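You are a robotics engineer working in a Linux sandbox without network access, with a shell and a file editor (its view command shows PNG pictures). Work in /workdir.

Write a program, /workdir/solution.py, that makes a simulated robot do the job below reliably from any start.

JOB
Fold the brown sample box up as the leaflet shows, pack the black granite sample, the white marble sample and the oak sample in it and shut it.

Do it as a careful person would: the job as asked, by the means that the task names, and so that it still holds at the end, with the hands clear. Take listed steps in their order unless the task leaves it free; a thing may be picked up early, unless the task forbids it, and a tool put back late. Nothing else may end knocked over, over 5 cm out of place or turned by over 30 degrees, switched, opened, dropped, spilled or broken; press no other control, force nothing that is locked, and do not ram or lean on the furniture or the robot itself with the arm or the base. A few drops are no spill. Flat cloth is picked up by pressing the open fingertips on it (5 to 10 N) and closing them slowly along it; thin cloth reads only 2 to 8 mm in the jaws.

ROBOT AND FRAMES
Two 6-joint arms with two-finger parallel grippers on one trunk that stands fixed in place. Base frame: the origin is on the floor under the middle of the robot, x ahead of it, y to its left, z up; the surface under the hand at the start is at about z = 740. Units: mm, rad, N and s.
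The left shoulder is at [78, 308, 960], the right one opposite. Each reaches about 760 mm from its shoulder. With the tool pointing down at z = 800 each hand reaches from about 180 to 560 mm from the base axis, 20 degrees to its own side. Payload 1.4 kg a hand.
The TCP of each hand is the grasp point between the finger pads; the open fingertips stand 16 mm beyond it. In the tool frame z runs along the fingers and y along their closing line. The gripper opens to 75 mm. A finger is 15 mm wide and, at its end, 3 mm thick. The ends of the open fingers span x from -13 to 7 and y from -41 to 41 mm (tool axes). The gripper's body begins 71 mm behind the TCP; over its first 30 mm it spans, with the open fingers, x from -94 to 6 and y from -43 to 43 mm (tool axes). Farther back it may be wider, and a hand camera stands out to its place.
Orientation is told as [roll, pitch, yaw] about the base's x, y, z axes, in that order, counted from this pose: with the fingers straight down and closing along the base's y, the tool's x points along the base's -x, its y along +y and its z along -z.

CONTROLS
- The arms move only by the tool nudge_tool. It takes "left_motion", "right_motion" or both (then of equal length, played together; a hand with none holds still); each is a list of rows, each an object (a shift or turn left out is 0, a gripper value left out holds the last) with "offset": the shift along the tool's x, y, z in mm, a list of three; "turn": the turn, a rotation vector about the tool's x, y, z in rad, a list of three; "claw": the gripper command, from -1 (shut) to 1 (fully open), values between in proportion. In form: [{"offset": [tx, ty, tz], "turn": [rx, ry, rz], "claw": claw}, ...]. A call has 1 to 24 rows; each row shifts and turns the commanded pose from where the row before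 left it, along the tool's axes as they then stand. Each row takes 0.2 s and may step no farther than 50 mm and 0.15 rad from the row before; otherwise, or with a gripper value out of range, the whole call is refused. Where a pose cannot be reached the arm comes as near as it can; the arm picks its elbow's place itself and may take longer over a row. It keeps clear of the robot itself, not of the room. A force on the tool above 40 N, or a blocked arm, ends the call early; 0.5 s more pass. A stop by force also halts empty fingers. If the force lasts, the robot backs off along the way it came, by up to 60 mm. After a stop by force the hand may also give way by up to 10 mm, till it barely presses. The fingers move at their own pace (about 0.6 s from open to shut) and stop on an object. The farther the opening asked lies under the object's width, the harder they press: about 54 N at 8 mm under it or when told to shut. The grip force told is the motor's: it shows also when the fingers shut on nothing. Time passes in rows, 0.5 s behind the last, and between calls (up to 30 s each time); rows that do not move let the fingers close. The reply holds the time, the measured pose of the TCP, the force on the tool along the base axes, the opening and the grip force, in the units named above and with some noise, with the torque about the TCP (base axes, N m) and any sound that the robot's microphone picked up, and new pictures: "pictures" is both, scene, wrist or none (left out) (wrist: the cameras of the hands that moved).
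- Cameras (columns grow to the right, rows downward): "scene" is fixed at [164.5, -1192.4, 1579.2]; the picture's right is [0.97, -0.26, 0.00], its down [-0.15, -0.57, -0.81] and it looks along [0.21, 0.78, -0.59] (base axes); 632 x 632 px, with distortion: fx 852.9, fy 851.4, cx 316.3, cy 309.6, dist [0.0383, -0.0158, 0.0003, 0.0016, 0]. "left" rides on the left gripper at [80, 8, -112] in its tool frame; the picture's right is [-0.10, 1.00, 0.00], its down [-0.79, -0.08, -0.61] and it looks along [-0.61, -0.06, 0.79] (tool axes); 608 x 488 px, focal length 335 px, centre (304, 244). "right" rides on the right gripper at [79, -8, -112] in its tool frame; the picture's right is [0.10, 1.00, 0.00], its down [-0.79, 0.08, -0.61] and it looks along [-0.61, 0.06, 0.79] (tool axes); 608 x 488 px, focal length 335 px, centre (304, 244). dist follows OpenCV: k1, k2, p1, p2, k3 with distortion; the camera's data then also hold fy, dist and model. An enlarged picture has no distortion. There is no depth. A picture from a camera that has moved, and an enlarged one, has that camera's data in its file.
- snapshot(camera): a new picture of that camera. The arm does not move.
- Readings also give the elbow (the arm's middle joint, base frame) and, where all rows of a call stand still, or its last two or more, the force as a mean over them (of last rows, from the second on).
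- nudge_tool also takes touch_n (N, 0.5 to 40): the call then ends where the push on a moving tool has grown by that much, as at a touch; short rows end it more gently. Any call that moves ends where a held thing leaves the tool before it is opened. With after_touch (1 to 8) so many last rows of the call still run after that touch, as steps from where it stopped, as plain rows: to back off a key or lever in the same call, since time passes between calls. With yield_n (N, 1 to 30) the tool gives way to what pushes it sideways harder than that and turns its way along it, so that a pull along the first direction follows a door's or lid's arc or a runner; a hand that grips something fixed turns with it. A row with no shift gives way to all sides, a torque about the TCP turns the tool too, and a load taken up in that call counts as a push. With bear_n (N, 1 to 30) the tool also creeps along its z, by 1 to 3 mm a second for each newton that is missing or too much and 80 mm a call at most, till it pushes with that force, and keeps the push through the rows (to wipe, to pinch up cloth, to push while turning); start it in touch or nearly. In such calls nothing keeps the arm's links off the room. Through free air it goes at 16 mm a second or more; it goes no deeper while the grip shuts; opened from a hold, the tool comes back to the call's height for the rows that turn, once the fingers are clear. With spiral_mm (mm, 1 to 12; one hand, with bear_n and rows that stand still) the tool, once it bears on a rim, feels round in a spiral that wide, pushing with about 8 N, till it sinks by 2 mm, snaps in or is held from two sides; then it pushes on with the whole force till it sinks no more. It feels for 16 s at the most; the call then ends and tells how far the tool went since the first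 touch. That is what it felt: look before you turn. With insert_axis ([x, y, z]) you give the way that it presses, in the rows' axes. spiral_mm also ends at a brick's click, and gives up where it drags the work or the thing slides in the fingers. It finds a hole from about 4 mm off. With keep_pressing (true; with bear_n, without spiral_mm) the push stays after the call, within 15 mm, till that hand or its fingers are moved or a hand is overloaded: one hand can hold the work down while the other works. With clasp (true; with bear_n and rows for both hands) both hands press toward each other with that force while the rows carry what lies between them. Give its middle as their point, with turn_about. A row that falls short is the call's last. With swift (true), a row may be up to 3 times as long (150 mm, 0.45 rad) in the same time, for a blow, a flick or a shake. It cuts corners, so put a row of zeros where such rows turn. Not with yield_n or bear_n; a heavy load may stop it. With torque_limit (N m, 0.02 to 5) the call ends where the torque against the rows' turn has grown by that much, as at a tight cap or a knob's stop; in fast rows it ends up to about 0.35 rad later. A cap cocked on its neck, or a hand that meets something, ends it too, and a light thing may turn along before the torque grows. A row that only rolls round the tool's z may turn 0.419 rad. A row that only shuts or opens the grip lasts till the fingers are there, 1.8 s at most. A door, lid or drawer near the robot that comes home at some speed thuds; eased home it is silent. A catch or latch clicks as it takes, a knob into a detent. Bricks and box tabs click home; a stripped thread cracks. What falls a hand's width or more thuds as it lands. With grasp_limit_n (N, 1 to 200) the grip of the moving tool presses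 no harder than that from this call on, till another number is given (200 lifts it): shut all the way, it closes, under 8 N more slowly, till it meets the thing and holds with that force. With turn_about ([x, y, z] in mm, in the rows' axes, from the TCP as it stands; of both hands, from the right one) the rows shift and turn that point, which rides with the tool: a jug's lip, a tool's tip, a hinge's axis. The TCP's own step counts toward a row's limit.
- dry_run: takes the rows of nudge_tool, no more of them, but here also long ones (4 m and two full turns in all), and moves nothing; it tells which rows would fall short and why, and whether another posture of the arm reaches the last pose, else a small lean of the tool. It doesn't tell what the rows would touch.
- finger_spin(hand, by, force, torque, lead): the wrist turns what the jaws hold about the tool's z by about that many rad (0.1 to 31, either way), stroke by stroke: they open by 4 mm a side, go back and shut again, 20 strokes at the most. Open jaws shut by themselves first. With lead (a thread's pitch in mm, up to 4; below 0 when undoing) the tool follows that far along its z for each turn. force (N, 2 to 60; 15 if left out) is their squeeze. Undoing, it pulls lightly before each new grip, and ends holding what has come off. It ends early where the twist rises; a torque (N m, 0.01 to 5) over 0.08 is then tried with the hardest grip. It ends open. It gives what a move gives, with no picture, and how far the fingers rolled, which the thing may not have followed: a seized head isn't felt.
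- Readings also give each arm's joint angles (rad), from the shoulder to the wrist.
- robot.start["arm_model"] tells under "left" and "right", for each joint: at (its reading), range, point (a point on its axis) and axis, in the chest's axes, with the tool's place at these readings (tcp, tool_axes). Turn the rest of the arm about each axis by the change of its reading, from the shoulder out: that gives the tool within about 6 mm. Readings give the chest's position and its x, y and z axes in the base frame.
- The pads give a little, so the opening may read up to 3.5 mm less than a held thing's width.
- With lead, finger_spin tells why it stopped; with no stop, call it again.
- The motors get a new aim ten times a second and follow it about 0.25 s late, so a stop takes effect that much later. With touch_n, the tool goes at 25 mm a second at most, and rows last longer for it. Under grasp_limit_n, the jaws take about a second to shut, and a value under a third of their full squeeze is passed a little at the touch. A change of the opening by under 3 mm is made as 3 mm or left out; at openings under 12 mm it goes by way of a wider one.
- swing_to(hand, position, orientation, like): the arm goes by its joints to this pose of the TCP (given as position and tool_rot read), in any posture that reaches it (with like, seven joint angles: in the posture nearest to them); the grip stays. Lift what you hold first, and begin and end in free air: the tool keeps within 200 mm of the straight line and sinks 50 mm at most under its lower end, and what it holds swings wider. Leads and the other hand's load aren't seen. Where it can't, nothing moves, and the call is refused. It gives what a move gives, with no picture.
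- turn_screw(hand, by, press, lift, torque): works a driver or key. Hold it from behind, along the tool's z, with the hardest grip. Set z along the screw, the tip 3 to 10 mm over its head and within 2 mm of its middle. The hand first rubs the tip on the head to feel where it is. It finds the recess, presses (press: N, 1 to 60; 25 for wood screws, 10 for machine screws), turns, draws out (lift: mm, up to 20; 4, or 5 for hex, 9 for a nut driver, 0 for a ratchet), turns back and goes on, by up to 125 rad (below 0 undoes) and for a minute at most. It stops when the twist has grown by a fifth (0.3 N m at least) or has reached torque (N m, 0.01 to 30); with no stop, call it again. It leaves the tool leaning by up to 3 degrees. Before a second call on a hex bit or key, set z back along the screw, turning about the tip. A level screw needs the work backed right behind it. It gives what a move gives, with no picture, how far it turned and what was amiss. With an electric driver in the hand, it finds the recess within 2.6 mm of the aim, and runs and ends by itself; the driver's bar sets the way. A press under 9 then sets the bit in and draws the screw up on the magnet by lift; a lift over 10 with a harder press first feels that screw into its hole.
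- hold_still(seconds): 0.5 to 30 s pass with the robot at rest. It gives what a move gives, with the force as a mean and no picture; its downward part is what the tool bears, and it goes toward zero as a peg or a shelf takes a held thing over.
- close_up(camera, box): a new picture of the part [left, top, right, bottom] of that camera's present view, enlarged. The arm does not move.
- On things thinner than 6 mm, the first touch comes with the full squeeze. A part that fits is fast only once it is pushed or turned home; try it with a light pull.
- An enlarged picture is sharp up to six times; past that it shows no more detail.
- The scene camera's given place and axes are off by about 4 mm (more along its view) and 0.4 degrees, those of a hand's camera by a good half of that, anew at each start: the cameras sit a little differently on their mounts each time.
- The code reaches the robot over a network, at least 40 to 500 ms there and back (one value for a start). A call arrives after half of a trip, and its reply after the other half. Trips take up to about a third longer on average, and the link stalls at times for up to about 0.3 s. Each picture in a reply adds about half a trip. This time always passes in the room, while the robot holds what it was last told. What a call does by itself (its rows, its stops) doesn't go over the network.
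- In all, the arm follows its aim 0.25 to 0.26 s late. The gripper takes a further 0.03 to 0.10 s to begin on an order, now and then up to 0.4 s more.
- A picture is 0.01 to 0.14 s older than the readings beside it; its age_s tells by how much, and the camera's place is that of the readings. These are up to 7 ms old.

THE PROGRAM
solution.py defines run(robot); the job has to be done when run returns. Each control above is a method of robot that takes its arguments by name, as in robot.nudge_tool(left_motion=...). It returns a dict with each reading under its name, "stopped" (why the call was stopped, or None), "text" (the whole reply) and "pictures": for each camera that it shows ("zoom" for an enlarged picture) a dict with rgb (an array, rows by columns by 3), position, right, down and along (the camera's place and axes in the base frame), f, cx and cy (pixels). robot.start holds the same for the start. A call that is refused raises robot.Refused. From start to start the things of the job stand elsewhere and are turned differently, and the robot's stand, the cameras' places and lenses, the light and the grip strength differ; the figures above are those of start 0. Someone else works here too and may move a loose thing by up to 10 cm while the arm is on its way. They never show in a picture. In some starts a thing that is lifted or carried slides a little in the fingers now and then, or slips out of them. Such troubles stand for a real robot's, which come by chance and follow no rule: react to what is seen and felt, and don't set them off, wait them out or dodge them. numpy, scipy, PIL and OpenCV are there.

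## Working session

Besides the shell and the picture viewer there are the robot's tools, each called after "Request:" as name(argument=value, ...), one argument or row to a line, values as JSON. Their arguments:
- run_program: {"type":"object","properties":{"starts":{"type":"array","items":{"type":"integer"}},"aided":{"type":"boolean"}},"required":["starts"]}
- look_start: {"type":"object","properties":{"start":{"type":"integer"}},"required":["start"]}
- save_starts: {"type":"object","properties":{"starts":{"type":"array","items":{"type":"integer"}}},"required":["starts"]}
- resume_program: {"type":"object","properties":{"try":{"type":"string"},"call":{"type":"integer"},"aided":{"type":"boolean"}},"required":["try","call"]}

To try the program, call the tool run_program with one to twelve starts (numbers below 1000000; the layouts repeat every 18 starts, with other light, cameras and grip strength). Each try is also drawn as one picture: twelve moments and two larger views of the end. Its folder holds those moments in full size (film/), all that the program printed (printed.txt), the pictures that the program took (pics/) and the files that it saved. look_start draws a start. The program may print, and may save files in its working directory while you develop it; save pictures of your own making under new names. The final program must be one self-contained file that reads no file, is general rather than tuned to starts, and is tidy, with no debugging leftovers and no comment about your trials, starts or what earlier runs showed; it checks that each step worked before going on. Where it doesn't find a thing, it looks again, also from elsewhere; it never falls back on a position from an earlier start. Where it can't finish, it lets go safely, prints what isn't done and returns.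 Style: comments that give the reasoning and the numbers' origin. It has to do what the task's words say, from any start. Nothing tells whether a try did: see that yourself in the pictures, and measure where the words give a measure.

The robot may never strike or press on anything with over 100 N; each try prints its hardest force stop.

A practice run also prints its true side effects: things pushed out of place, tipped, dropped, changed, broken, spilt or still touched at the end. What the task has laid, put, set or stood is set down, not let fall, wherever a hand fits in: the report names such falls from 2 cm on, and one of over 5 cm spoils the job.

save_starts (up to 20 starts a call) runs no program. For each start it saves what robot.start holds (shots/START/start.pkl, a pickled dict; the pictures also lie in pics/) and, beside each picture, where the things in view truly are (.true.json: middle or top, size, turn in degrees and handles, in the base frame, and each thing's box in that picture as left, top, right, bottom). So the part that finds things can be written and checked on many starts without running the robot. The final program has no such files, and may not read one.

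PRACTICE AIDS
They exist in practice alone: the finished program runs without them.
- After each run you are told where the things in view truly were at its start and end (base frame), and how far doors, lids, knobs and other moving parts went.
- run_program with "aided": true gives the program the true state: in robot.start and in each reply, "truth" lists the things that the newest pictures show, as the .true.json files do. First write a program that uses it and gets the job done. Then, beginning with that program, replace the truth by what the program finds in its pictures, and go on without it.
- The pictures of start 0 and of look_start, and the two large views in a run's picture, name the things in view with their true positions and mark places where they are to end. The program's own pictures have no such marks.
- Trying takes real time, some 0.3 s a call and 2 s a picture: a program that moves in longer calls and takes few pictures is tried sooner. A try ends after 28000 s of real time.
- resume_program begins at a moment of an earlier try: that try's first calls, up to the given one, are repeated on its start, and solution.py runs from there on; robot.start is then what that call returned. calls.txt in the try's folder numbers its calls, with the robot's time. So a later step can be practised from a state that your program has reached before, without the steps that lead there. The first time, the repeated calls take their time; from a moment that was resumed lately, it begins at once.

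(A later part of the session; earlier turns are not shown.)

```bash
cd /workdir && sed -n 290,562p src/m_moves.py
```

```text
    for row in ROLL:
        folds = np.maximum(row[:3], np.minimum(least, 62) * (10 < row[0] and row[2] < 40))
        path.append((*Box([0, 0, 0], dict(zip(("front", "top", "inner"), folds))).on("inner", 34)[1:] + [0, 1 - TABLE], *row[3:]))
    return A(path)


def astride(box, flip, y, z, width, lean=0, x=PINCH_X, tilt=PALM_TILT, twist=0):
    """Jaws across the front wall, with the inner fingertip at y and z. As the tool comes upright it shifts to where it will pinch."""
    R = leaning(box.R[:, 1], lean, tilt * flip, flip) @ Rz(twist * lean / 38)
    return box.at(np.interp(lean, (10, 38), (PINCH_X, x)) * flip, y, z) + flip * R[:, 1] * width / 2, R


def press_past_ears(rig, h, flip, tilt):
    """Press the inner wall down over the front ears, whose corners stand proud while the side walls lean outward.

    It gives way all at once. The arm is a spring of 0.34 N a mm, so a push that is in proportion to the fingertips' height can't
    throw them on the table. Before each harder push the hand eases off, which lets a caught ear spring back.
    """
    arm, box = rig.arms[h], rig.box
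    for stiffness in (0.14, 0.19, 0.24, 0.28, 0.32, 0.36, 0.38):
        z = arm.height()
        if z < 27:
            break
        y = np.interp(z, [25, 35, 45], [56, 49, 43])
        push = stiffness * z * box.R @ [0, max(3, 48 - z) / 60, -1]
        rig.play({h: [(arm.ik(*astride(box, flip, y, z + dz, 88 - y, tilt=tilt))[0], claw_of(88 - y), t * push)
                      for dz, t in [(8, 0)] * (5 if z > 35 else 0) + [(0, 0.3), (-3, 0.7), (-6, 1), (-6, 1), (-6, 1), (-6, 0.5)]]})
    if arm.height() > 33:
        raise Failed("the inner wall rests on an ear")


def click_home(rig, h, flip, tilt):
    """Pinch the double wall and press on its top till the tabs are heard to drop into their slots."""
    arm, box = rig.arms[h], rig.box
    X, Y = box.R[:, 0], box.R[:, 1]

    def press(f, y, width, rest, up=3, **kw):
        """Bear on the palm with the force f, or lift it by up, with the jaws' middle at y."""
        p, R = astride(box, flip, y, low, 0)
        F = -f * (EZ + 0.1 * Y)
        push = np.r_[F, cross(R @ PALM, F)] if f else None
        rig.play({h: [(arm.ik(p + (F / 12 if f else up * EZ) * k, R)[0], claw_of(width), push) for k in (0.9, 1)]}, rest=rest, **kw)
    rig.go(h, *astride(box, flip, 56, min(21, arm.height()), 28, tilt=tilt), claw=claw_of(28), rest=4, grasp_limit_n=20)
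    if arm.width > 35 or rig.error(h) @ Y > 14:
        raise Failed("the inner wall doesn't turn down")
    # Tilt the tool. Friction on the card holds it back along the wall, and then the palm would land on the side wall.
    slide = 0
    for _ in range(3):
        slide -= np.clip(0.15 * rig.error(h) @ X, -2, 2)
        rig.go(h, *astride(box, flip, 56, 21, 28), step=15, claw=claw_of(31), push=slide * X + 1.5 * EZ, rest=2, grasp_limit_n=200)
        if abs(rig.error(h) @ X) < 10:
            break
    rig.play({h: [(arm.ik(*astride(box, flip, 56, z, 28))[0], arm.claw, None) for z in (16, 11)]})
    if arm.height() > 28:
        raise Failed("the hand doesn't come down on the wall")
    low = np.clip(arm.height(), 13, 19)
    # Flatten the top under the palm. The jaws then open a little, for the wall's friction on the outer finger would lock it.
    press(14, 70, 28, 1)
    press(24, 70, 28, 1)
    press(24, 70, 37, 10)
    # The tabs scrape over the base, so the palm lets up while the jaws shut. At 9.4 mm the jaws hold them over their slots
    # without clamping them; opening to 22 mm lets tabs that went too far slide back.
    for attempt in range(4):
        press(0, 78 if attempt else 70, arm.width, 1)
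        press(0, 78, 0, 5, grasp_limit_n=25)
        for _ in range(6):
            if arm.width > 12:
                press(0, 78, arm.width + 4, 2, 7, grasp_limit_n=200)
                press(0, 78, 0, 8, 7)
        if not 6 < arm.width < 20:
            raise Failed("the jaws don't shut on the double wall")
        press(14, 78, 0, 1, grasp_limit_n=25)
        press(24, 78, 0, 1)
        press(24, 78, 9.4, 6, grasp_limit_n=200)
        press(24, 78, 22, 6)
        if rig.clicked:
            break
    press(0, 78, 30, 1)


def roll_front(rig, box):
    """Raise the front wall, roll it over the front ears and click it home, while the other hand pins the base down."""
    path = roll_path(box, rig.setbacks)
    options = pose_grid((1, -1), (PINCH_X, -20, 30), (-20, -10, 0, 10, 20), (-20, 0, 20))
    # The last pose is checked 15 mm too high, as the palm is meant to come close to the side wall.
    table = [[astride(box, flip, *k[:4], *way) for k in path[[0, 5, 7, 9, 11]]] + [astride(box, flip, 56, 35, 28)]
             for flip, *way in options]
    ps, Rs = A([[p for p, R in row] for row in table]), A([[R for p, R in row] for row in table])
    # The wall gets past the ears most surely with the fingers at its near end all the way; the other ways are for want of room.
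    own = np.abs(options[:, 1:] - [PINCH_X, 0, 0]) @ [0.3, 0.4, 0.3] + 35 * (options[:, :2] != [1, PINCH_X]).any(1)
    cost, h, k, (ph, Rh) = stance(rig, ps, Rs, own, patch(box, "base", (-66, -50), (-30, 0, 30)), [],
                                  box.blocks(["front", "top", "inner"]), 45, 40)
    # Two hands so close together always cost about 20.
    yield cost - 20
    arm, (flip, *way) = rig.arms[h], options[k]
    first, R = astride(box, flip, *path[0, :4], *way)
    reach(rig, {other(h): (ph + 70 * EZ, Rh, claw_of(40)), h: (first + 65 * EZ, R, claw_of(path[0, 2]))}, box.blocks())
    box = glance(rig, h, {"front": (0, 90), "top": (0, 90), "inner": (0, 110)} | dict.fromkeys(SIDES, (45, 90)))
    hold_down(rig, other(h), ph, Rh)
    rig.done -= {"upright " + side for side in SIDES}  # a roll that fails may push them outward
    first, R = astride(box, flip, *path[0, :4], *way)
    rig.play({h: rig.line(h, [(first + box.R @ [0, 8, 25], R), (first + box.R @ [0, 4, 2], R)], step=15)})
    arm.learn()
    path = np.vstack([np.linspace(a, b, 4)[1:] for a, b in zip(path[:-1], path[1:])])
    rig.play({h: [(arm.ik(*astride(box, flip, *k[:4], *way))[0], claw_of(k[2]), box.R @ [0, *k[4:]]) for k in path]})
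    press_past_ears(rig, h, flip, way[1])
    for tilt in (way[1], PALM_TILT):
        if not rig.clicked:
            click_home(rig, h, flip, tilt)
    if not rig.clicked:
        raise Failed("the tabs don't click")
    withdraw(rig, h, 120)
    withdraw(rig, other(h))
    look(rig, box, rig.loose, HANDS)


def inspect(rig, box):
    """The back ears and the wings must still stand square, for they can't be folded again once the lid is up."""
    yield 0
    names = EARS[:2] + (WINGS if box.angles["back"] + box.angles["lid"] < 10 else ())
    box = look(rig, box, dict.fromkeys(names, (60, 104)))
    slack = {name for name in names if box.angles[name] < 82 - rig.setbacks}
    rig.done = rig.done - slack if slack else rig.done | {"inspection"}


def behind_lid(b, lean, tilt, flip, back=22):
    """Shut fingers on the lid's outer face, or hooked under its edge while it overhangs more than they lean."""
    Y = b.R[:, 1]
    R = leaning(-Y, np.interp(b.angles["back"] + b.angles["lid"], [50, 110], [38, lean]), tilt, flip)
    corner = b.on("lid", PANELS["lid"].length, 0, -CARD / 2)
    hooked = corner + min(22, (corner[2] - TABLE - 6) / -R[2, 2]) * R[:, 2] + 6 * unit(-Y + (Y @ R[:, 2]) * R[:, 2])
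    flat = b.on("lid", PANELS["lid"].length - back, 0, -CARD / 2 - 2)
    return (flat if back > 22 or (hooked - flat) @ b.frames["lid"][1][:, 2] > 0 else hooked), R


def raise_lid(rig, box):
    """Fold the back wall up, with the lid on it, while the other hand pins the base down.

    The hand lifts the lid by its flap till the crease keeps it off the table; then it gets under the lid and pushes it upright.
    It springs back to about 36 degrees, which leaves the box open for packing.
    """
    Y = box.R[:, 1]
    turns = ((box.angles["back"], box.angles["lid"], 62), (0, 0, 95), (25, 0, 70), (55, 0, 50))  # back wall, lid, flap

    def grip(back, lid, flap, tilt, flip):
        return box.folded({"back": back, "lid": lid, "flap": flap}).on("flap", 14), leaning(Y, back + lid + flap - 90, tilt, flip)

    def lift(back, tilt, flip):
        return behind_lid(box.folded({"back": back, "lid": np.interp(back, [10, 90], [0, 20])}), 20, -tilt, -flip)
    options = [(tilt, flip) for tilt in (-20, -10, 0, 10, 20) for flip in (1, -1)]
    table = [[grip(*turn, *o) for turn in turns] + [lift(11, *o), lift(90, *o)] for o in options]
    ps, Rs = A([[p for p, R in row] for row in table]), A([[R for p, R in row] for row in table])
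    cost, h, k, (ph, Rh) = stance(rig, ps, Rs, 0.5 * np.abs(options)[:, 0], patch(box, "base", (0, 20, 40), (-30, 0, 30)), [],
                                  box.folded({"back": 0, "lid": 0}).blocks(["flap"]), 40)
    yield cost
    option = options[k]
    arm = rig.arms[h]
    (p, R), lid = grip(*turns[0], *option), box.frames["lid"][1]
    reach(rig, {other(h): (ph + 70 * EZ, Rh, claw_of(60)), h: (p + lid @ [22, 0, 60], R, claw_of(50))}, box.blocks())
    box = glance(rig, h, {"back": (0, 60), "lid": (0, 45), "flap": (24, 75)})
    hold_down(rig, other(h), ph, Rh, 14)
    p, R = grip(*turns[0], *option)
    rig.play({h: rig.line(h, [(p + lid @ [22, 0, 4], R)], step=15)}, rest=0)
    rig.play({h: rig.line(h, [(p, R)], step=3, claw=-1)}, rest=4, grasp_limit_n=10)
    rig.play({h: rig.line(h, [grip(*turns[1], *option)], step=15)}, rest=8)
    rig.play({h: [(arm.ik(*grip(*turn, *option))[0], -1, 3 * (sind(turn[0]) * EZ - cosd(turn[0]) * Y))
                  for turn in [*np.linspace(turns[1], turns[2], 7)[1:], *np.linspace(turns[2], turns[3], 8)[1:]]]}, rest=8)
    rig.play({h: rig.line(h, [grip(20, 0, 50, *option)], step=25)}, rest=0)
    rig.play({h: [(arm.aim, claw_of(45), None)]}, grasp_limit_n=200)
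    p, R = arm.true(arm.aim)
    p1, R1 = lift(11, *option)
    rig.play({h: rig.line(h, [(p - 40 * R[:, 2], R)], step=20)}, rest=0)
    rig.go(h, p1 - 70 * Y + 40 * EZ, R1, step=25, claw=-1, rest=0)
    rig.play({h: rig.line(h, [(p1 - 40 * Y, R1), (p1, R1)], step=12)
              + [(arm.ik(*lift(back, *option))[0], -1, None) for back in np.linspace(16, 90, 13)]}, rest=15)
    rig.play({h: [(arm.ik(*lift(back, *option))[0], -1, None) for back in (84, 71, 58, 46, 33)]}, rest=0)
    p, R = arm.true(arm.aim)
    rig.go(h, p - 45 * Y + 10 * EZ, R, step=25, rest=0)
    withdraw(rig, other(h))
    box = look(rig, box.folded({"back": 36, "lid": 10, "flap": 45}), rig.loose, [other(h)])
    if box.angles["back"] > 20:
        rig.done.add("back wall")
    else:
        rig.done -= {"inspection", min(EARS[:2], key=box.angles.get)}  # only a back ear can be in its way
        raise Failed("the back wall doesn't come up")


# How far the lid is still open (degrees) and how far its flap is folded, while the left hand tucks it in.
TUCK = A([(19, 45), (21, 70), (23, 100), (17, 105)], float)


def on_lid(box, back, lid, tilt, flip):
    """The right hand behind the lid. Once that tips forward the fingers move off its edge, to leave the left hand room at the flap."""
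    return behind_lid(box.folded({"back": back, "lid": lid}), 30, tilt, flip, np.interp(back + lid, [100, 125], [22, 58]))


def on_flap(box, rise, flap, tilt, flip):
    """The open left hand with the back of one finger on the flap's edge: so the gripper stands 42 mm farther from the other one."""
    R = leaning(box.R[:, 1], 18, tilt, flip)
    edge = box.folded({"back": 90, "lid": 90 - rise, "flap": flap}).on("flap", PANELS["flap"].length, 0, -CARD / 2)
    return edge + 14 * R[:, 2] + 42 * flip * R[:, 1], R


def tuck_in(rig, box, hold, tuck):
    """With the lid held ajar by the right hand, the left one folds the flap in behind the front wall; then the lid is pressed down."""
    arm, mate, Y = rig.arms["right"], rig.arms["left"], box.R[:, 1]
    arm.learn()
    p, R = on_flap(box, *TUCK[0], *tuck)
    rig.go("left", p + 10 * Y, R)
    mate.learn()

    def lid_row(lid, forward, down):
        # The forward push keeps the back wall upright against its spring.
        return arm.ik(*on_lid(box, 90, lid, *hold))[0], -1, forward * Y - down * EZ

    def together(first, last, n):
        way = np.linspace(first, last, n + 1)[1:]
        rig.play({"left": [(mate.ik(*on_flap(box, *k, *tuck))[0], 1, -push * Y) for k in way],
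                  "right": [lid_row(90 - rise, 1.5, 1) for rise, flap in way]})
    push = 2.0
    together(TUCK[0], TUCK[1], 5)
    together(TUCK[1], TUCK[2], 6)
    # The flap's spring holds the soft arm back (0.2 N a mm): add push till the finger is where the edge clears the wall.
    for _ in range(4):
        lack = rig.error("left") @ Y
        if lack < 2:
            break
        push += min(0.15 * lack, 1.5)
        together(TUCK[2], TUCK[2], 2)
    together(TUCK[2], TUCK[3], 5)
    # With the lid at 80 degrees the flap is 10 mm deep behind the wall and stays there without the left hand.
    for press in (3, 6, 9, 12):
        rig.play({"right": [lid_row(76 + press / 3, 2, press)]}, rest=2)
        if arm.tip()[2] < on_lid(box, 90, 80, *hold)[0][2]:
            break
    p, R = mate.true()
    rig.play({"left": rig.line("left", [(p - 40 * R[:, 2] + 4 * Y, R)], step=6) + [(mate.ik(p - 45 * R[:, 2] + 30 * Y, R)[0], 1, None)],
              "right": [lid_row(lid, 2, 2) for lid in np.linspace(82, 91, 8)]})
    for press in (3, 4, 5.5, 7, 9):
        if rig.error("right")[2] > 0:
            rig.play({"right": [lid_row(91, 2, press)]}, rest=2)
    # A crease that is held for a while springs back less.
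    rig.call("hold_still", seconds=12)


def shut_lid(rig, box):
    """Push the lid over from behind, so that its wings go down inside the side walls, tuck the flap in, and see that it stays."""
    Y, lid = box.R[:, 1], np.clip(box.angles["lid"], 15, 50)
    turns = [*np.linspace((box.angles["back"] - 8, box.angles["lid"]), (92, lid), 8),
             *np.linspace((92, lid), (90, 90 - TUCK[0, 0]), 12)[1:]]
    options = [(tilt, flip) for tilt in (-20, -10, 0, 10, 20) for flip in (1, -1)]
    cost, _, hold, _ = choose(rig, options, lambda *o: [on_lid(box, *turn, *o) for turn in [*turns[::6], (90, 90)]],
                              lambda tilt, flip: 0.3 * abs(tilt), 0, hands=["right"])
    more, _, tuck, _ = choose(rig, options, lambda *o: [on_flap(box, *k, *o) for k in TUCK],
                              lambda tilt, flip: 0.5 * abs(tilt), 75, hands=["left"])
    yield cost + more
    arm = rig.arms["right"]
    (p, R), (pf, Rf) = on_lid(box, *turns[0], *hold), on_flap(box, *TUCK[0], *tuck)
    reach(rig, {"left": (pf + 25 * Y + 15 * EZ, Rf, 1), "right": (p - 40 * Y + 20 * EZ, R, -1)}, box.blocks())
    box = glance(rig, "left", {"back": (30, 93), "lid": (0, 105), "flap": (24, 105)})
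    rig.play({"right": rig.line("right", [(p, R)], step=15) + [(arm.ik(*on_lid(box, *turn, *hold))[0], -1, None) for turn in turns]})
    # If the hand stays high, something is under the lid: it isn't forced, but let up again.
    if rig.error("right")[2] < 12:
        tuck_in(rig, box, hold, tuck)
    # Back along the lid's arc, so that a lid that doesn't hold rises gently behind the fingers.
    p, R = arm.true(arm.aim)
    rig.play({"right": rig.line("right", [(p + 30 * EZ, R)], step=5)
              + [(arm.ik(*on_lid(box, 90, lid, *hold))[0], -1, None) for lid in range(65, -1, -13)]})
    rig.go("right", *on_lid(box, 50, 20, *hold), step=25)
    box = look(rig, box.folded({"back": 88, "lid": 90, "flap": 90}), rig.loose, ["left"])
    if box.angles["back"] < 77 or box.angles["back"] + box.angles["lid"] < 172:
        raise Failed("the lid doesn't stay shut")
    rig.done.add("lid")
```

```bash
cd /workdir && cat src/n_pack.py src/x_dev.py; cat dev/e.py; cat mk.sh fin.sh
```

```text
# ---------------------------------------------------------------- packing
# Side by side on the floor (box frame), with room for the fingers and clear of where the wings and the flap come down.
PLACES = dict(zip(SAMPLES, [(38, 24), (-38, 24), (0, -41)]))


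def seek_sample(rig, kind):
    """Look for a sample where it was lost, then in the box, and then at one spot of the table after another."""
    blocks = rig.box.blocks()

    def views_of(spot, n):
        h, views = HANDS[int(spot[1] < -150)], []
        points = spot + pose_grid((-25, 0, 25), (-25, 0, 25), [15])

        def worth(q):
            camera = Camera(rig, h, q)
            in_sight = camera.at(camera.open, points) * (first_hit(rig.box, camera.p, points, 0) > 1)
            return 200 * in_sight.mean() + min([180] + [np.linalg.norm(camera.p - view.p) for view in views])
        for _ in range(n):
            views += look_from(rig, h, sorted(viewpoints(rig, h, spot, (250, 450), blocks, 50)[:60], key=worth, reverse=True)[:4], blocks)
        return views
    spots = GRID[50:90:20, 40:140:20].reshape(-1, 3)
    spots = spots[look_up(rig.firm, spots) > -30]
    for spot in [rig.lost_at, rig.box.o, *spots[np.argsort(np.linalg.norm(spots - rig.lost_at, axis=1))]]:
        views = views_of(spot, 3)
        found = views and find_fallen(rig, views, kind, spot)
        if found:
            return find_fallen(rig, views + views_of(found[0], 2), kind, found[0]) or found
    raise Failed("the %s sample isn't to be seen" % kind)


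def lying(pose):
    """Middle and axes of a level sample. It is taken to lie on the table: the fingers feel the board if it is there."""
    return A([*pose[:2], TABLE + SAMPLE_THICK / 2]), Rz(pose[2])


def lies_in(box, middle, R):
    """Within the walls and under the lid, give or take the 4 mm to which a sample's place is known."""
    corners = (middle + SAMPLE_CORNERS @ R.T - box.o) @ box.R
    return (np.abs(corners - [0, -5, 0]) < (90, 79, 50)).all()


def set_down(rig, h, over, put, blocks):
    """Carry what the hand holds over a place and lower it till it bears. Gives how much higher the hand stays than asked."""
    arm = rig.arms[h]

    def holding(move, *arguments, **more):
        before = arm.tip()
        move(*arguments, **more)
        rig.lost_at = A([*(before + arm.tip())[:2] / 2, TABLE])
        if arm.width < 40:
            raise Failed("it has slipped out of the jaws")
    holding(withdraw, rig, h, over[0][2] - TABLE + 5)
    holding(rig.travel, h, arm.ik(*above(arm, *over, 0))[0], blocks=blocks)
    arm.learn()
    holding(rig.go, h, *put, step=10)
    return rig.error(h)[2]


def pack(rig, box, kind):
    """Take a sample by its edges, set it down on the box's floor, and see that it lies there.

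    One that isn't at its known pose has been moved or has fallen; it is sought, and may lie tipped or in the box.
    """
    pose = rig.samples.pop(kind, None)
    middle, axes = seek_sample(rig, kind) if pose is None else lying(pose)
    rig.lost_at = middle
    # One that has fallen into the box, where the fingers can't get at it, is packed all the same.
    if rig.setbacks > 3 and lies_in(box, middle, axes):
        yield 0
        rig.done.add(kind + " sample")
        return
    others = ([box.at(*PLACES[other], CARD + 10) for other in SAMPLES if other + " sample" in rig.done], [box.R] * 3)
    in_the_way = (box.blocks() + [block(p, SAMPLE_CORNERS.max(0), R) for p, R in zip(*others)]
                  + [block(p + BOARD * EZ, SAMPLE_CORNERS.max(0), R) for p, R in map(lying, rig.samples.values())])

    def closing(across):
        """The level line along which the jaws close, and by how much the sample is tipped about it."""
        e, normal = unit(axes[:, 1 - across] * [1, 1, 0]), axes[:, 2] * math.copysign(1, axes[2, 2])
        return e, math.degrees(math.atan2(cross(EZ, normal) @ e, normal[2]))

    def poses(across, tilt, tilt_down, flip, end):
        """Over the sample, at it, over its place and at that. At 80 mm it clears the 48 mm walls even if it slides in the jaws."""
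        e, tipped = closing(across)
        R, R1 = leaning(e, 0, tilt, flip), leaning(end * box.R[:, 1 - across], 0, tilt_down, flip)
        p, high = middle + (lowest(R) - 7) * EZ, 80 + 0.3 * abs(tipped + tilt_down - tilt)
        return [(p + 85 * EZ, R), (p, R), (box.at(*PLACES[kind], high), R1), (box.at(*PLACES[kind], 1 + lowest(R1)), R1)]

    def own_cost(across, tilt, tilt_down, flip, end):
        e, tipped = closing(across)
        fingers = middle + pose_grid((-34 - 5 * across, 34 + 5 * across), (-6, 0, 6), (0, 20)) @ [e, cross(EZ, e), EZ]
        room = min(distance(fingers, 0, *part) for part in in_the_way)
        # Across its length the jaws have only 7 mm to spare on either side. It should come down level, and the fingers need room.
        return (25 * across + 0.5 * max(abs(tilt), abs(tilt_down)) + abs(tipped + tilt_down - tilt)
                + 150 * max(0, abs(axes[2, 1 - across]) - 0.15) + 12 * max(0, 4 - room))
    options = [(across, tilt * flip, tilt_down * flip, flip, end) for across in (0, 1) for flip in (1, -1) for end in (1, -1)
               for tilt in range(-40, 31, 10) for tilt_down in (range(-40, 31, 10) if pose is None else [tilt])]
    cost, h, option, q = choose(rig, options, poses, own_cost, 60, near=box.blocks())
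    yield cost - own_cost(*option)
    # Beside a fallen sample there may be little room, so every other try is made with the jaws less wide.
    arm, span = rig.arms[h], 75 if pose is not None or option[0] else 65 + 10 * (rig.setbacks % 2 == 0)
    clear_of(rig, h, q, box.blocks())
    reach(rig, {h: (*poses(*option)[0], claw_of(span))}, box.blocks())
    if pose is not None:
        seen = find_sample([View(rig, h)], kind, around(pose, 112))
        if seen is None:
            raise Moved
        seen[2] -= 180 * round((seen[2] - pose[2]) / 180)
        if np.linalg.norm(seen - pose) > 20:
            rig.samples[kind] = seen
            raise Moved
        middle, axes = lying(seen)
    high, take, over, put = poses(*option)
    rig.go(h, take[0] + (38 if pose is not None else 55) * EZ, take[1], step=15)
    arm.learn()
    # Down till the fingertips touch what it lies on, and 4 mm up again, so that the sample bears first when it is set down.
    rig.go(h, *take, step=6)
    rig.go(h, take[0] + (rig.error(h)[2] + 4) * EZ, take[1])
    if arm.tip()[2] > take[0][2] + 23:
        raise Failed("the fingers don't get down beside the %s sample" % kind)
    rig.play({h: [(arm.aim, -1, None)]}, rest=3, grasp_limit_n=200)
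    if not 44 < arm.width < 64:
        raise Failed("the %s sample isn't in the jaws" % kind)
    # Stopped more than a sample's thickness early, it stands on something: then it is taken back.
    inside = set_down(rig, h, over, put, box.blocks()) < over[0][2] - TABLE - 57
    if not inside:
        set_down(rig, h, high, take, box.blocks())
    rig.play({h: [(arm.aim, claw_of(arm.width + 10), None)]})
    withdraw(rig, h, 110)
    if not inside:
        raise Failed("the %s sample doesn't go down into the box" % kind)
    seen = find_sample([View(rig, h)], kind, around(put[0], 28), TABLE + CARD)
    if seen is not None and lies_in(box, *lying(seen)):
        rig.done.add(kind + " sample")
    glance(rig, h, {})


# ---------------------------------------------------------------- dev helpers
import pickle, time, traceback, glob, os
np.set_printoptions(precision=1, suppress=True, linewidth=200)
TRUE_NAME = {n: n.replace("far", "left").replace("near", "right") for n in PANELS}
TRUE_NAME.update({"front": "front wall", "top": "wall top", "inner": "inner wall", "back": "back wall", "flap": "lid flap", "far wing": "left lid wing", "near wing": "right lid wing"})
ABBR = {n: "".join(w[0] for w in n.split()) if " " in n else n for n in PANELS}
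class Dev: chunk = 0; calls = 0; truth = {}; t = 0; delta = np.zeros(3); assist = False; looks = 0; stop = None; shown = {}; fresh = set(); rig = None; watch = ()
def log(*a):
    with open("log.txt", "a") as f: print(*a, file=f)
def true_pose():
    b = Dev.truth.get("brown sample box")
    return None if b is None else A([*b["centre"][:2], b["yaw"] % 360 - 180])
def true_angles(fresh=True): return {n: Dev.truth[t]["now"] for n, t in TRUE_NAME.items() if t in (Dev.fresh if fresh else Dev.truth)}
def brief(d, lim=1.5): return " ".join("%s%.0f" % (ABBR[k], v) for k, v in d.items() if abs(v) > lim)
def take_truth(r):
    if r.get("truth"):
        T = {t["name"].replace("brown sample box ", ""): t for t in r["truth"]}
        Dev.truth.update(T); Dev.fresh = set(T)
_call = Rig.call
def call(self, name, **kw):
    n = len(kw.get("left_motion") or kw.get("right_motion") or ())
    if name == "nudge_tool" and Dev.chunk and n > Dev.chunk:
        for i in range(0, n, Dev.chunk):
            r = call(self, name, **{k: v[i:i + Dev.chunk] if "motion" in k else v for k, v in kw.items()})
            if r["stopped"]: break
        return r
    Dev.calls += 1
    r = _call(self, name, **kw)
    take_truth(r); Dev.t = r.get("t", Dev.t)
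    if name == "dry_run":
        if "short" in r["text"]: log("   ! dry", r["text"][:150])
    elif name not in ("snapshot", "close_up"):
        s = "     %d t%.0f %s" % (Dev.calls, Dev.t, "" if name == "nudge_tool" else name[:5])
        for h, arm in self.arms.items():
            if self.box is not None and (h + "_motion" in kw or name == "hold_still" and arm.push is not None):
                p, R = arm.true(); b = self.box
                s += " %s(%.0f,%.0f,%.1f) e(%.0f,%.0f,%.0f) w%.1f g%.0f F%.0f" % (h[0], *(p - b.o) @ b.R, *self.error(h) @ b.R, arm.width, arm.grip, arm.force[2])
        now = true_angles()
        s += " " + brief({k: v for k, v in now.items() if abs(v - Dev.shown.get(k, 0)) > 1}, -1)
        Dev.shown.update({k: v for k, v in now.items() if abs(v - Dev.shown.get(k, 0)) > 1})
        if self.box is not None and "brown sample box" in Dev.fresh:
            d = true_pose() + Dev.delta - self.box.pose
            if np.abs(d).max() > 3 or Dev.truth["brown sample box"]["tilt"]: s += " box(%.0f,%.0f,%.0f)^%d" % (*(d @ self.box.R)[:2], d[2], Dev.truth["brown sample box"]["tilt"])
        extra = [l[:110] for l in r["text"].split("\n") if not l.startswith(("t:", "left_", "right_", "chest", "left joints", "right joints", "stops so far"))]
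        log(s, *["SLIP" if "left the tool" in l else "! " + l for l in extra])
    return r
Rig.call = call
def dump(views):
    return [dict(h=v.arm.name, png=cv2.imencode('.png', v.rgb)[1], f=v.f, centre=v.centre, q=v.q, width=v.width, mate_q=v.mate_q, mate_width=v.mate_width) for v in views]
VIEWS = []
_vinit = View.__init__
def vinit(self, rig, h): _vinit(self, rig, h); VIEWS.append(self); self.truth = true_angles(), true_pose() if "brown sample box" in Dev.fresh else None
View.__init__ = vinit
def keep(kind, rig, views, **kw):
    Dev.looks += 1
    ang = {k: v for view in views for k, v in view.truth[0].items()}
    pose = ([v.truth[1] + Dev.delta for v in views if v.truth[1] is not None] or [None])[-1]
    pickle.dump(dict(kind=kind, views=dump(views), cal={h: (a.cal, a.cast) for h, a in rig.arms.items()}, angles=ang, pose=pose, things=Dev.truth, **kw), open("v%04d_%s.pkl" % (Dev.calls, kind), "wb"))
    return ang, pose
def wrap(name):
    def deco(f):
        old = globals()[name]
        globals()[name] = lambda *a, **k: f(old, *a, **k)
    return deco
@wrap("look")
def _(old, rig, expected, loose, hands=(), *a, **k):
    n, t = len(VIEWS), time.process_time()
    box = old(rig, expected, loose, hands, *a, **k)
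    views = VIEWS[n:]; del VIEWS[n:]
    ang, pose = keep("look", rig, views, expected=(expected.pose, expected.angles), loose=loose, got=(box.pose, box.angles))
    err = {k: box.angles[k] - v for k, v in ang.items()}
    log("  look", Dev.calls, "".join(v.arm.name[0] for v in views), [round(outline_share(v, box), 2).item() for v in views], box.pose, brief({k: box.angles[k] for k in loose}, -1),
        "| err", None if pose is None else box.pose - pose, brief(err, 2.5), "cpu%.1f" % (time.process_time() - t))
    if Dev.assist:
        bad = pose is not None and np.abs((box.pose - pose) * [1, 1, 3]).max() > 8
        rig.box = Box(pose if bad else box.pose, box.angles | {k: v for k, v in ang.items() if abs(err[k]) > 3})
    return rig.box
@wrap("glance")
def _(old, rig, h, *a):
    n, before = len(VIEWS), rig.box
    try: return old(rig, h, *a)
    finally:
        view = VIEWS[n]; del VIEWS[n:]
        keep("glance", rig, [view], expected=(before.pose, before.angles))
        log("    glance", h[0], rig.box.pose - before.pose, round(outline_share(view, rig.box), 2))
@wrap("find_sample")
def _(old, views, kind, *a, **k):
    pose = old(views, kind, *a, **k)
    t = [t for n, t in Dev.truth.items() if n.startswith(kind)]
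    if len(views) < 4: keep("sample", Dev.rig, views, sample=kind, args=a, kw=k)
    log("  sample", kind, pose, t and (t[0]["centre"], t[0]["yaw"] % 180))
    return pose
@wrap("find_fallen")
def _(old, rig, views, kind, near):
    t0 = time.process_time(); r = old(rig, views, kind, near)
    t = [t for n, t in Dev.truth.items() if n.startswith(kind)]
    keep("fallen", rig, views, sample=kind, near=near)
    log("  fallen", kind, r and ((r[0] - rig.box.o) @ rig.box.R, r[0] - [*Dev.delta[:2], 0], np.degrees(np.arcsin(np.abs(r[1][2, :2])))), t and (t[0]["centre"], t[0].get("tilt")), "cpu%.1f" % (time.process_time() - t0))
    return r
Dev.drop = None
@wrap("set_down")
def _(old, rig, h, over, put, blocks):
    if Dev.drop and sum(" sample" in d for d in rig.done) == Dev.drop[0]:
        arm, y = rig.arms[h], Dev.drop[1]; Dev.drop = None
        withdraw(rig, h, 85)
        q = np.linspace(arm.aim, arm.ik(*above(arm, *over, 0))[0], 100)
        rig.travel(h, q[np.argmin(np.abs((arm.true(q)[0] - rig.box.o) @ rig.box.R[:, 1] - y))], blocks=blocks)
        log("  FAKE DROP", y)
        rig.play({h: [(arm.aim, claw_of(arm.width + 9), None)]}); rig.play({h: [(arm.aim, -1, None)]}, rest=3)
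    return old(rig, h, over, put, blocks)
@wrap("calibrate")
def _(old, rig, views, box, rough):
    box, fitting = old(rig, views, box, rough)
    if true_pose() is not None: Dev.delta = box.pose - true_pose()
    log("  cal", len(views), "".join(v.arm.name[0] for v in fitting), box.pose, Dev.delta)
    return box, fitting
@wrap("stance")
def _(old, *a, **k):
    r = old(*a, **k); log("    stance", r[1], round(r[0])); return r
@wrap("choose")
def _(old, *a, **k):
    r = old(*a, **k); log("    choose", r[1], round(r[0]), r[2]); return r
@wrap("site")
def _(old, rig, box, job, effort, later, *a):
    r = old(rig, box, job, effort, later, *a); log("  site", box.pose, r, [round(j(rig, p[None])[0]) for p in (box.pose, r) for j in [job]], [round(j(rig, r[None])[0]) for j in later]); return r
class Stop(BaseException): pass
@wrap("do_step")
def _(old, rig, steps, *a):
    VIEWS.clear()
    d = {k: v for k, v in rig.__dict__.items() if k not in ("robot", "arms", "box")}
    pickle.dump((d, (rig.box.pose, rig.box.angles), {h: a.__dict__ for h, a in rig.arms.items()}, (Dev.calls, Dev.delta, Dev.truth)), open("c%04d.pkl" % Dev.calls, "wb"))
    log("STEP", steps[0][0], "call", Dev.calls, "t%.0f" % Dev.t, "setbacks %d" % rig.setbacks * bool(rig.setbacks))
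    if Dev.stop and Dev.stop(steps[0][0]): raise Stop
    try: return old(rig, steps, *a)
    except (Failed, Moved, ValueError) as e: log("  FAILED", repr(e), [f.name for f in traceback.extract_tb(e.__traceback__) if f.name[0] not in "_<"]); raise
def load(robot, path):
    d, box, arms, (Dev.calls, Dev.delta, Dev.truth) = pickle.load(open(path, "rb"))
    rig = Rig.__new__(Rig); rig.__dict__.update(d); rig.arms = {}
    for h, a in arms.items():
        rig.arms[h] = Arm.__new__(Arm); rig.arms[h].__dict__.update(a)
    rig.robot, rig.box, rig.loose = robot, Box(*box), {}
    rig.__dict__.setdefault("leaflet", d.get("blocks"))
    if not hasattr(rig, "done"):
        a = rig.box.angles
        rig.done = {n for n in (*SIDES, *EARS, *WINGS) if a[n] > 60} | {n for n in ("top", "flap") if a[n] > 9} | {k + " sample" for k in rig.packed}
        rig.done |= {"upright " + n for n in SIDES if a[n] > 79}
        rig.done |= {"back wall"} if a["back"] > 20 else set()
    return rig
def dev_run(robot, checkpoints=()):
    t = time.time(); take_truth(robot.start)
    try:
        if robot.start.get("t", 1) > 0:
            path = min(("/workdir/runs/%s/c%04d.pkl" % c for c in checkpoints), key=lambda p: mismatch(robot, p))
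            Dev.rig = rig = load(robot, path)
        else:
            Dev.rig = rig = Rig(robot)
            try: survey(rig)
            finally: keep("survey", rig, VIEWS)
        work(rig)
        finish(rig)
        log("DONE"); print("DONE")
    except Stop: print("stopped")
    except Exception as e:
        log(traceback.format_exc()); print("ERROR", repr(e))
    log("END real %.0f sim %.0f cpu %.0f" % (time.time() - t, Dev.t, time.process_time()))
def mismatch(robot, path):
    arms = pickle.load(open(path, "rb"))[2]
    for h, pic in robot.start.get("pictures", {}).items():
        if h in arms:
            a = Arm.__new__(Arm); a.__dict__.update(arms[h]); p, R = a.fk(a.q)
            return np.linalg.norm(p + R @ a.cam_p - pic["position"])
    return sum(np.abs(A(robot.start[h + "_joint angles"])[JOINTS] - arms[h]["q"]).sum() for h in HANDS)


def run(robot):
    Dev.stop = lambda what: Dev.t > 2600
    dev_run(robot)
#!/bin/bash
cd /workdir; cat src/[a-w]_*.py src/x_dev.py ${1:-dev/e.py} > solution.py; python3 -c "import ast;ast.parse(open('solution.py').read())"
cd /workdir; cat src/[a-w]_*.py > solution.py; python3 -c "import ast;ast.parse(open(\"solution.py\").read())"; wc -l solution.py
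```

```bash
cd /workdir && sed -n 1,75p src/f_survey.py; ls runs | tail -50; cat dev/ed.py dev/lib.py
```

```text
# ---------------------------------------------------------------- the first look round
# Only the hand cameras are used: things in the room can hide the table from the scene camera.
def rest_pose(rig, h):
    arm = rig.arms[h]
    return arm.ik(A([270, 380 * arm.side, 900.0]), Rz(20 * arm.side) @ DOWN)[0]


def park(rig, h, blocks):
    withdraw(rig, h)
    rig.travel(h, rest_pose(rig, h), blocks=blocks, rest=0)


def move_to(rig, h, q, claw, blocks, rest=1, stay=False):
    """Take an arm to a posture; the other arm makes room first if it is in the way, unless it is to stay."""
    withdraw(rig, h)
    if not stay and rig.gap(h, np.linspace(rig.arms[h].aim, q, 9)[2:], 75, fixed=False).min() < 15:
        if np.abs(rig.arms[other(h)].aim - rest_pose(rig, other(h))).max() > 0.1:
            park(rig, other(h), blocks)
    rig.travel(h, q, claw, blocks, rest)


def look_from(rig, h, postures, blocks=()):
    """A picture (in a list) from the first of these postures to which there is a way."""
    for q in postures:
        try:
            move_to(rig, h, q, 1.0, blocks, rest=2)
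        except Failed:
            continue
        return [View(rig, h)]
    return []


def high_views(rig, h, aside):
    """Four pictures from shoulder height that cover the table in front of an arm and inward of it."""
    arm, views = rig.arms[h], []
    for inward, pitch in ((0, 0), (45, 0), (40, 28), (0, 28)):
        turn = Rz(-arm.side * (inward + aside) - 8 * (h == "right"))
        q, room = arm.ik(arm.base + turn @ [255 + pitch, 0, 0] + np.arange(30, -60, -5)[:, None] * EZ, turn @ Ry(-pitch) @ DOWN)
        views += look_from(rig, h, [q[np.argmax(room > 0.05)]])
    return views


def close_views(rig, h, box, taken):
    """Pictures of the blank from postures that differ as much as they can from one another."""
    views = []
    # What stands behind the blank isn't mapped yet, so the arm keeps out of there up to the leaflet's height.
    beyond = [block([footprint(box)[:, 0].max() + 510, 0, TABLE], [500, 2000, 270])]
    for y in (60, -40, -200, 60, -120, 0):
        q = viewpoints(rig, h, box.at(0, y), (230, 340), beyond)
        if len(q):
            apart = np.linalg.norm((q[:, None] - A([view.q for view in taken + views])) * [1, 1, 1, 1, 1.5, 0.6], axis=2).min(1)
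            views += look_from(rig, h, q[np.argsort(-apart)[len(q) // 10:][:3]], beyond)
    return views


def colour_cast(views):
    """The table's warmth and green in one camera: it makes the lower of two peaks as far apart as table and card."""
    warmth, green = np.hstack([A([v.warmth, v.green])[:, (v.open > 0) & (v.light > 90)] for v in views])
    count = cv2.GaussianBlur(np.histogram(warmth, 200, (-0.5, 1.5))[0].astype(float), (1, 0), 0, sigmaY=3)[:, 0]
    apart = round(100 * CARD_OVER_TABLE)
    table = (count[:-apart] * count[apart:]).argmax() / 100 - 0.495
    return A([table, np.percentile(green[np.abs(warmth - table) < 0.15], 70)])


def fingertips(views):
    """Where the open fingers' tips are (tool axes) and where they show: the fingers are what never looks brown."""
    brown, view, found = np.max([v.brown for v in views], axis=0), views[0], []
    R = view.arm.true(view.q)[1]
    for side in (1, -1):
        tip = A([4.8, side * (view.width / 2 + 2), 0])
        u, v = view.project(view.tip + R @ tip).astype(int)
        window = brown[v - 25:v + 30, u - 40:u + 40]
        if np.median(window) > 40:
077_start96
078_start36
078_start60
078_start77
078_start81
078_start82
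078_start86
079_start100
079_start101
079_start102
079_start103
079_start104
079_start107
079_start90
079_start92
079_start93
079_start94
079_start95
079_start97
080_start108
080_start109
080_start111
080_start112
080_start114
080_start115
080_start116
080_start117
080_start119
080_start123
080_start124
080_start125
081_start126
081_start127
081_start128
081_start129
081_start130
081_start131
081_start132
081_start133
081_start134
081_start135
081_start136
081_start137
082_start138
082_start139
082_start140
082_start141
082_start142
082_start143
083_start139
def sub(f,a,b,n=1):
    f='/workdir/src/'+[g for g in __import__('os').listdir('/workdir/src') if g.startswith(f+'_')][0]
    s=open(f).read(); assert a in s,(f,a[:60]); open(f,'w').write(s.replace(a,b,n))
def cut(f,a,b,new):
    """replace from a up to (not incl.) b; b None = end of the def/class starting at a"""
    import re
    f='/workdir/src/'+[g for g in __import__('os').listdir('/workdir/src') if g.startswith(f+'_')][0]
    s=open(f).read(); i=s.index(a)
    if b is None:
        m=re.search(r'\n\n\n',s[i:]); j=i+m.start()+1 if m else len(s)
    else: j=s.index(b,i)
    open(f,'w').write(s[:i]+new+s[j:])
import textwrap, os, re
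W=130
def _f(f): return '/workdir/src/'+[g for g in os.listdir('/workdir/src') if g.startswith(f+'_')][0]
def note(f,anchor,text,nth=0):
    """comment before the nth line that holds anchor"""
    L=open(_f(f)).read().split('\n'); I=[i for i,l in enumerate(L) if anchor in l]; assert len(I)>nth,(f,anchor)
    i=I[nth]; ind=re.match(' *',L[i])[0]
    L[i:i]=[x for p in text.split('\n') for x in textwrap.wrap(p,W,initial_indent=ind+'# ',subsequent_indent=ind+'# ',break_on_hyphens=False)]
    open(_f(f),'w').write('\n'.join(L))
def doc(f,anchor,text):
    """set the docstring of a def/class"""
    L=open(_f(f)).read().split('\n'); I=[i for i,l in enumerate(L) if l.strip().startswith(anchor)]; assert I,(f,anchor)
    i=I[0]; ind=re.match(' *',L[i])[0]+'    '; j=i+1
    if L[j].strip().startswith('"""'):
        while not (L[j].rstrip().endswith('"""') and (j>i+1 or len(L[j].strip())>3)): j+=1
        j+=1
    elif L[j].strip()=='pass': j+=1
    P=text.split('\n')
    if len(P)==1 and len(ind+text)+6<=W+4: new=[ind+'"""'+text+'"""']
    else:
        new=textwrap.wrap('"""'+P[0],W,initial_indent=ind,subsequent_indent=ind,break_on_hyphens=False)
        for p in P[1:]: new+=['']+textwrap.wrap(p,W,initial_indent=ind,subsequent_indent=ind,break_on_hyphens=False)
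        new+=[ind+'"""']
    L[i+1:j]=new; open(_f(f),'w').write('\n'.join(L))
import glob,os,sys
os.makedirs('/tmp/smoke',exist_ok=True); os.chdir('/tmp/smoke')
_src=''.join(open(f).read() for f in sorted(glob.glob('/workdir/src/[a-%s]_*.py'%globals().get('UPTO','w'))))
open('/tmp/smoke/all.py','w').write(_src)
exec(compile(_src,'/tmp/smoke/all.py','exec'))
import json,time,pickle
np.set_printoptions(precision=1, suppress=True, linewidth=200)
ABBR = {n: "".join(w[0] for w in n.split()) if " " in n else n for n in PANELS}
def brief(d, lim=1.5): return " ".join("%s%.0f" % (ABBR[k], v) for k, v in d.items() if abs(v) > lim)
class FakeRobot:
    class Refused(Exception): pass
    def __init__(s,n): s.start=pickle.load(open(f'/workdir/shots/{n%36}/start.pkl','rb'))
def make_views(rig,raw):
    out=[]
    for d in raw:
        v=View.__new__(View); v.__dict__.update(d); v.rgb=cv2.imdecode(d['png'],1); v.arm,v.mate=rig.arms[d['h']],rig.arms[other(d['h'])]; v.place(); out.append(v)
    return out
def start_truth(n): return {t['name']:t for m in (n%18,n%18+18) for f in glob.glob(f'/workdir/shots/{m}/pics/*.true.json') for t in json.load(open(f))['things']}
def overlay(v,box):
    im=v.rgb.copy(); im[v.open==0]=im[v.open==0]//2+A([0,0,60],np.uint8)
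    e=Edges(v,box); s=e.support()
    for uv,k,ok,b in zip(e.uv,s,e.seen,e.backed):
        if (ok or k<0) and np.abs(uv).max()<2000: cv2.circle(im,((uv-.5)*8).astype(int),12,((0,0,255) if b else (0,255,0)) if k>0 else (255,0,0),-1,cv2.LINE_AA,3)
    return im
def sheet(ims,cols=4,w=400,name='/workdir/dev/a.png'):
    ims=[cv2.resize(i,(w,w*ims[0].shape[0]//ims[0].shape[1]),interpolation=cv2.INTER_AREA) for i in ims]
    while len(ims)%cols: ims.append(ims[0]*0)
    cv2.imwrite(name,np.vstack([np.hstack(ims[i:i+cols]) for i in range(0,len(ims),cols)])[...,::-1])
def surveys():
    for f in sorted(glob.glob('/workdir/runs/06[57]*/views.pkl')):
        n=int(f.split('start')[1].split('/')[0]); raw,pose=pickle.load(open(f,'rb')); cal,p=pickle.load(open(f.replace('views','cal'),'rb'))
        rig=Rig(FakeRobot(n))
        for h in HANDS: rig.arms[h].cal,rig.arms[h].cast=cal[h]
        yield n,rig,make_views(rig,raw),Box(p)
def ckpt(path):
    d, box, arms, dev = pickle.load(open(path, "rb"))
    rig = Rig.__new__(Rig); rig.__dict__.update(d); rig.arms = {}
    for h, a in arms.items():
        rig.arms[h] = Arm.__new__(Arm); rig.arms[h].__dict__.update(a)
    rig.box = Box(*box); rig.robot=FakeRobot(0); rig.__dict__.setdefault('leaflet',d.get('blocks'))
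    return rig
def kept(path):
    d=pickle.load(open(path,'rb')); c=sorted(glob.glob(os.path.dirname(path)+'/c*.pkl'))
    rig=ckpt(c[0]) if c else Rig(FakeRobot(int(path.split('start')[1].split('/')[0])))
    for h in HANDS: rig.arms[h].cal,rig.arms[h].cast=d['cal'][h]
    return rig,make_views(rig,d['views']),d
def runs(pat): return sorted(glob.glob('/workdir/runs/'+pat))
def scatter(x,y,c,xl,yl,cl,title='',size=450):
    im=np.full((size,size,3),255,np.uint8); f=lambda a,l:(a-l[0])/(l[1]-l[0])
    for l,ax in ((xl,0),(yl,1)):
        st=10**math.floor(math.log10((l[1]-l[0])/2.5)); st*=1 if (l[1]-l[0])/st<12 else 2
        for t in np.arange(math.ceil(l[0]/st)*st,l[1],st):
            p=int(f(t,l)*size)
            if ax==0: cv2.line(im,(p,0),(p,size),(220,220,220)); cv2.putText(im,'%g'%t,(p,size-3),0,0.35,(0,0,0))
            else: cv2.line(im,(0,size-p),(size,size-p),(220,220,220)); cv2.putText(im,'%g'%t,(0,size-p),0,0.35,(0,0,0))
    col=cv2.applyColorMap((np.clip(f(A(c,float),cl),0,1)*255).astype(np.uint8)[:,None],cv2.COLORMAP_JET)[:,0,::-1]
    for a,b,k in zip(x,y,col): cv2.circle(im,(int(np.clip(f(a,xl),-1,2)*size),size-int(np.clip(f(b,yl),-1,2)*size)),2,k.tolist(),-1)
    cv2.putText(im,title,(40,15),0,0.5,(0,0,0)); return im
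```

```bash
cd /workdir && ls dev | head -100; ls runs | head -12; ls runs/001*/pics 2>/dev/null | head -20; ls *.png 2>/dev/null; ls runs/080_start108 | head -120 | tr '\n' ' '
```

```text
a.png
an1.py
an2.py
an3.py
b.png
body.pkl
c1.py
cal.pkl
e.py
e1.py
e_139.py
e_full.py
e_guard.py
e_pry.py
e_survey.py
ears.py
ed.py
ends.py
f1.py
fallen.py
g1.py
g2.py
g3.py
g4.py
g5.py
g6.py
g7.py
g8.py
g9.py
gl.py
guard_pairs.pkl
k1.py
k2.py
k3.py
knock.py
lg.py
lib.py
lib0.py
lids.py
map2.py
maps.py
maps2.py
p1.py
p2.py
pnp.py
pry.py
pry2.py
r2.py
rect.png
rect.py
rolls.py
s1.py
s2.py
s3.py
s4.py
scenes0.png
scenes1.png
scenes2.png
show.py
slips.py
sm.sh
smoke.py
strokes.py
sum.py
t.py
t1.py
t2.py
t3.py
t4.py
t5.py
t6.py
trk.py
trk.sh
trk2.py
002_start1
003_start13
004_start4
005_start16
005_start4
006_start4
007_start4
008_start4
009_start4
010_start4
011_start4
012_start4
c0074.pkl c0088.pkl c0101.pkl c0116.pkl c0130.pkl c0144.pkl c0157.pkl c0171.pkl c0185.pkl c0205.pkl c0225.pkl c0240.pkl c0260.pkl c0278.pkl c0292.pkl c0306.pkl c0331.pkl c0343.pkl c0438.pkl c0453.pkl c0486.pkl c0500.pkl c0513.pkl c0529.pkl c0541.pkl c0556.pkl c0571.pkl c0583.pkl c0597.pkl c0612.pkl c0618.pkl c0632.pkl c0668.pkl c0685.pkl c0702.pkl c0736.pkl c0751.pkl calls.txt film film.png log.txt pics printed.txt solution.py v0074_survey.pkl v0077_glance.pkl v0088_look.pkl v0091_glance.pkl v0101_look.pkl v0104_glance.pkl v0116_look.pkl v0119_glance.pkl v0130_look.pkl v0133_glance.pkl v0144_look.pkl v0147_glance.pkl v0157_look.pkl v0160_glance.pkl v0171_look.pkl v0176_glance.pkl v0185_look.pkl v0192_glance.pkl v0205_look.pkl v0212_glance.pkl v0225_look.pkl v0231_glance.pkl v0240_look.pkl v0247_glance.pkl v0260_look.pkl v0265_glance.pkl v0278_look.pkl v0283_glance.pkl v0292_look.pkl v0295_glance.pkl v0306_look.pkl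 v0309_glance.pkl v0331_look.pkl v0334_glance.pkl v0343_look.pkl v0350_glance.pkl v0438_look.pkl v0444_glance.pkl v0453_look.pkl v0459_glance.pkl v0486_look.pkl v0489_glance.pkl v0500_look.pkl v0503_glance.pkl v0513_look.pkl v0518_glance.pkl v0529_look.pkl v0532_glance.pkl v0541_look.pkl v0545_glance.pkl v0556_look.pkl v0559_glance.pkl v0571_look.pkl v0574_glance.pkl v0583_look.pkl v0586_glance.pkl v0597_look.pkl v0601_glance.pkl v0612_look.pkl v0618_look.pkl v0623_glance.pkl v0632_look.pkl v0639_glance.pkl v0668_look.pkl v0673_sample.pkl v0684_sample.pkl v0685_glance.pkl v0688_sample.pkl v0702_look.pkl v0713_fallen.pkl v0720_fallen.pkl v0735_sample.pkl v0736_glance.pkl v0739_sample.pkl v0750_sample.pkl v0751_glance.pkl 
```

```bash
cd /workdir && ls -la runs/002_start1 runs/002_start1/pics runs/003_start13/pics | head -70; grep -n "STEP" runs/080_start109/log.txt
```

```text
runs/002_start1:
total 792
drwxr-xr-x   2 agent agent   4096 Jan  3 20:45 .
drwxr-xr-x 180 agent agent   4096 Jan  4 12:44 ..
-rw-r--r--   1 agent agent     68 Jan  1  1970 calls.txt
-rw-r--r--   1 agent agent 789019 Jan  1  1970 film.png
-rw-r--r--   1 agent agent   3072 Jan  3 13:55 printed.txt
-rw-r--r--   1 agent agent    361 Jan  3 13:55 solution.py
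38:STEP far side call 74 t126 
53:STEP far side call 90 t174 
65:STEP far side call 103 t193 
81:STEP far side call 120 t230 
94:STEP near side call 134 t263 
112:STEP near side call 151 t303 
125:STEP near side call 165 t333 
137:STEP near side call 178 t355 
150:STEP far back ear call 192 t389 
168:STEP near back ear call 214 t424 
183:STEP far front ear call 232 t452 
200:STEP near front ear call 252 t483 
215:STEP upright near side call 270 t513 
228:STEP top call 285 t538 
241:STEP upright far side call 299 t567 
252:STEP front wall call 311 t588 
285:STEP front wall call 323 t616 
352:STEP far wing call 374 t717 
366:STEP far wing call 389 t750 setbacks 1
382:STEP far wing call 412 t797 
395:STEP far wing call 426 t829 
412:STEP near wing call 451 t876 
426:STEP near wing call 467 t916 
439:STEP near wing call 481 t944 
452:STEP flap call 495 t976 
465:STEP inspection call 509 t1009 
469:STEP back wall call 515 t1015 
483:STEP back wall call 527 t1040 
506:STEP black sample call 552 t1089 
526:STEP black sample call 579 t1127 setbacks 1
552:STEP black sample call 614 t1204 setbacks 2
574:STEP white sample call 644 t1264 
590:STEP oak sample call 660 t1290 
605:STEP lid call 675 t1312 ls: cannot access 'runs/002_start1/pics': No such file or directory
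ls: cannot access 'runs/003_start13/pics': No such file or directory
```

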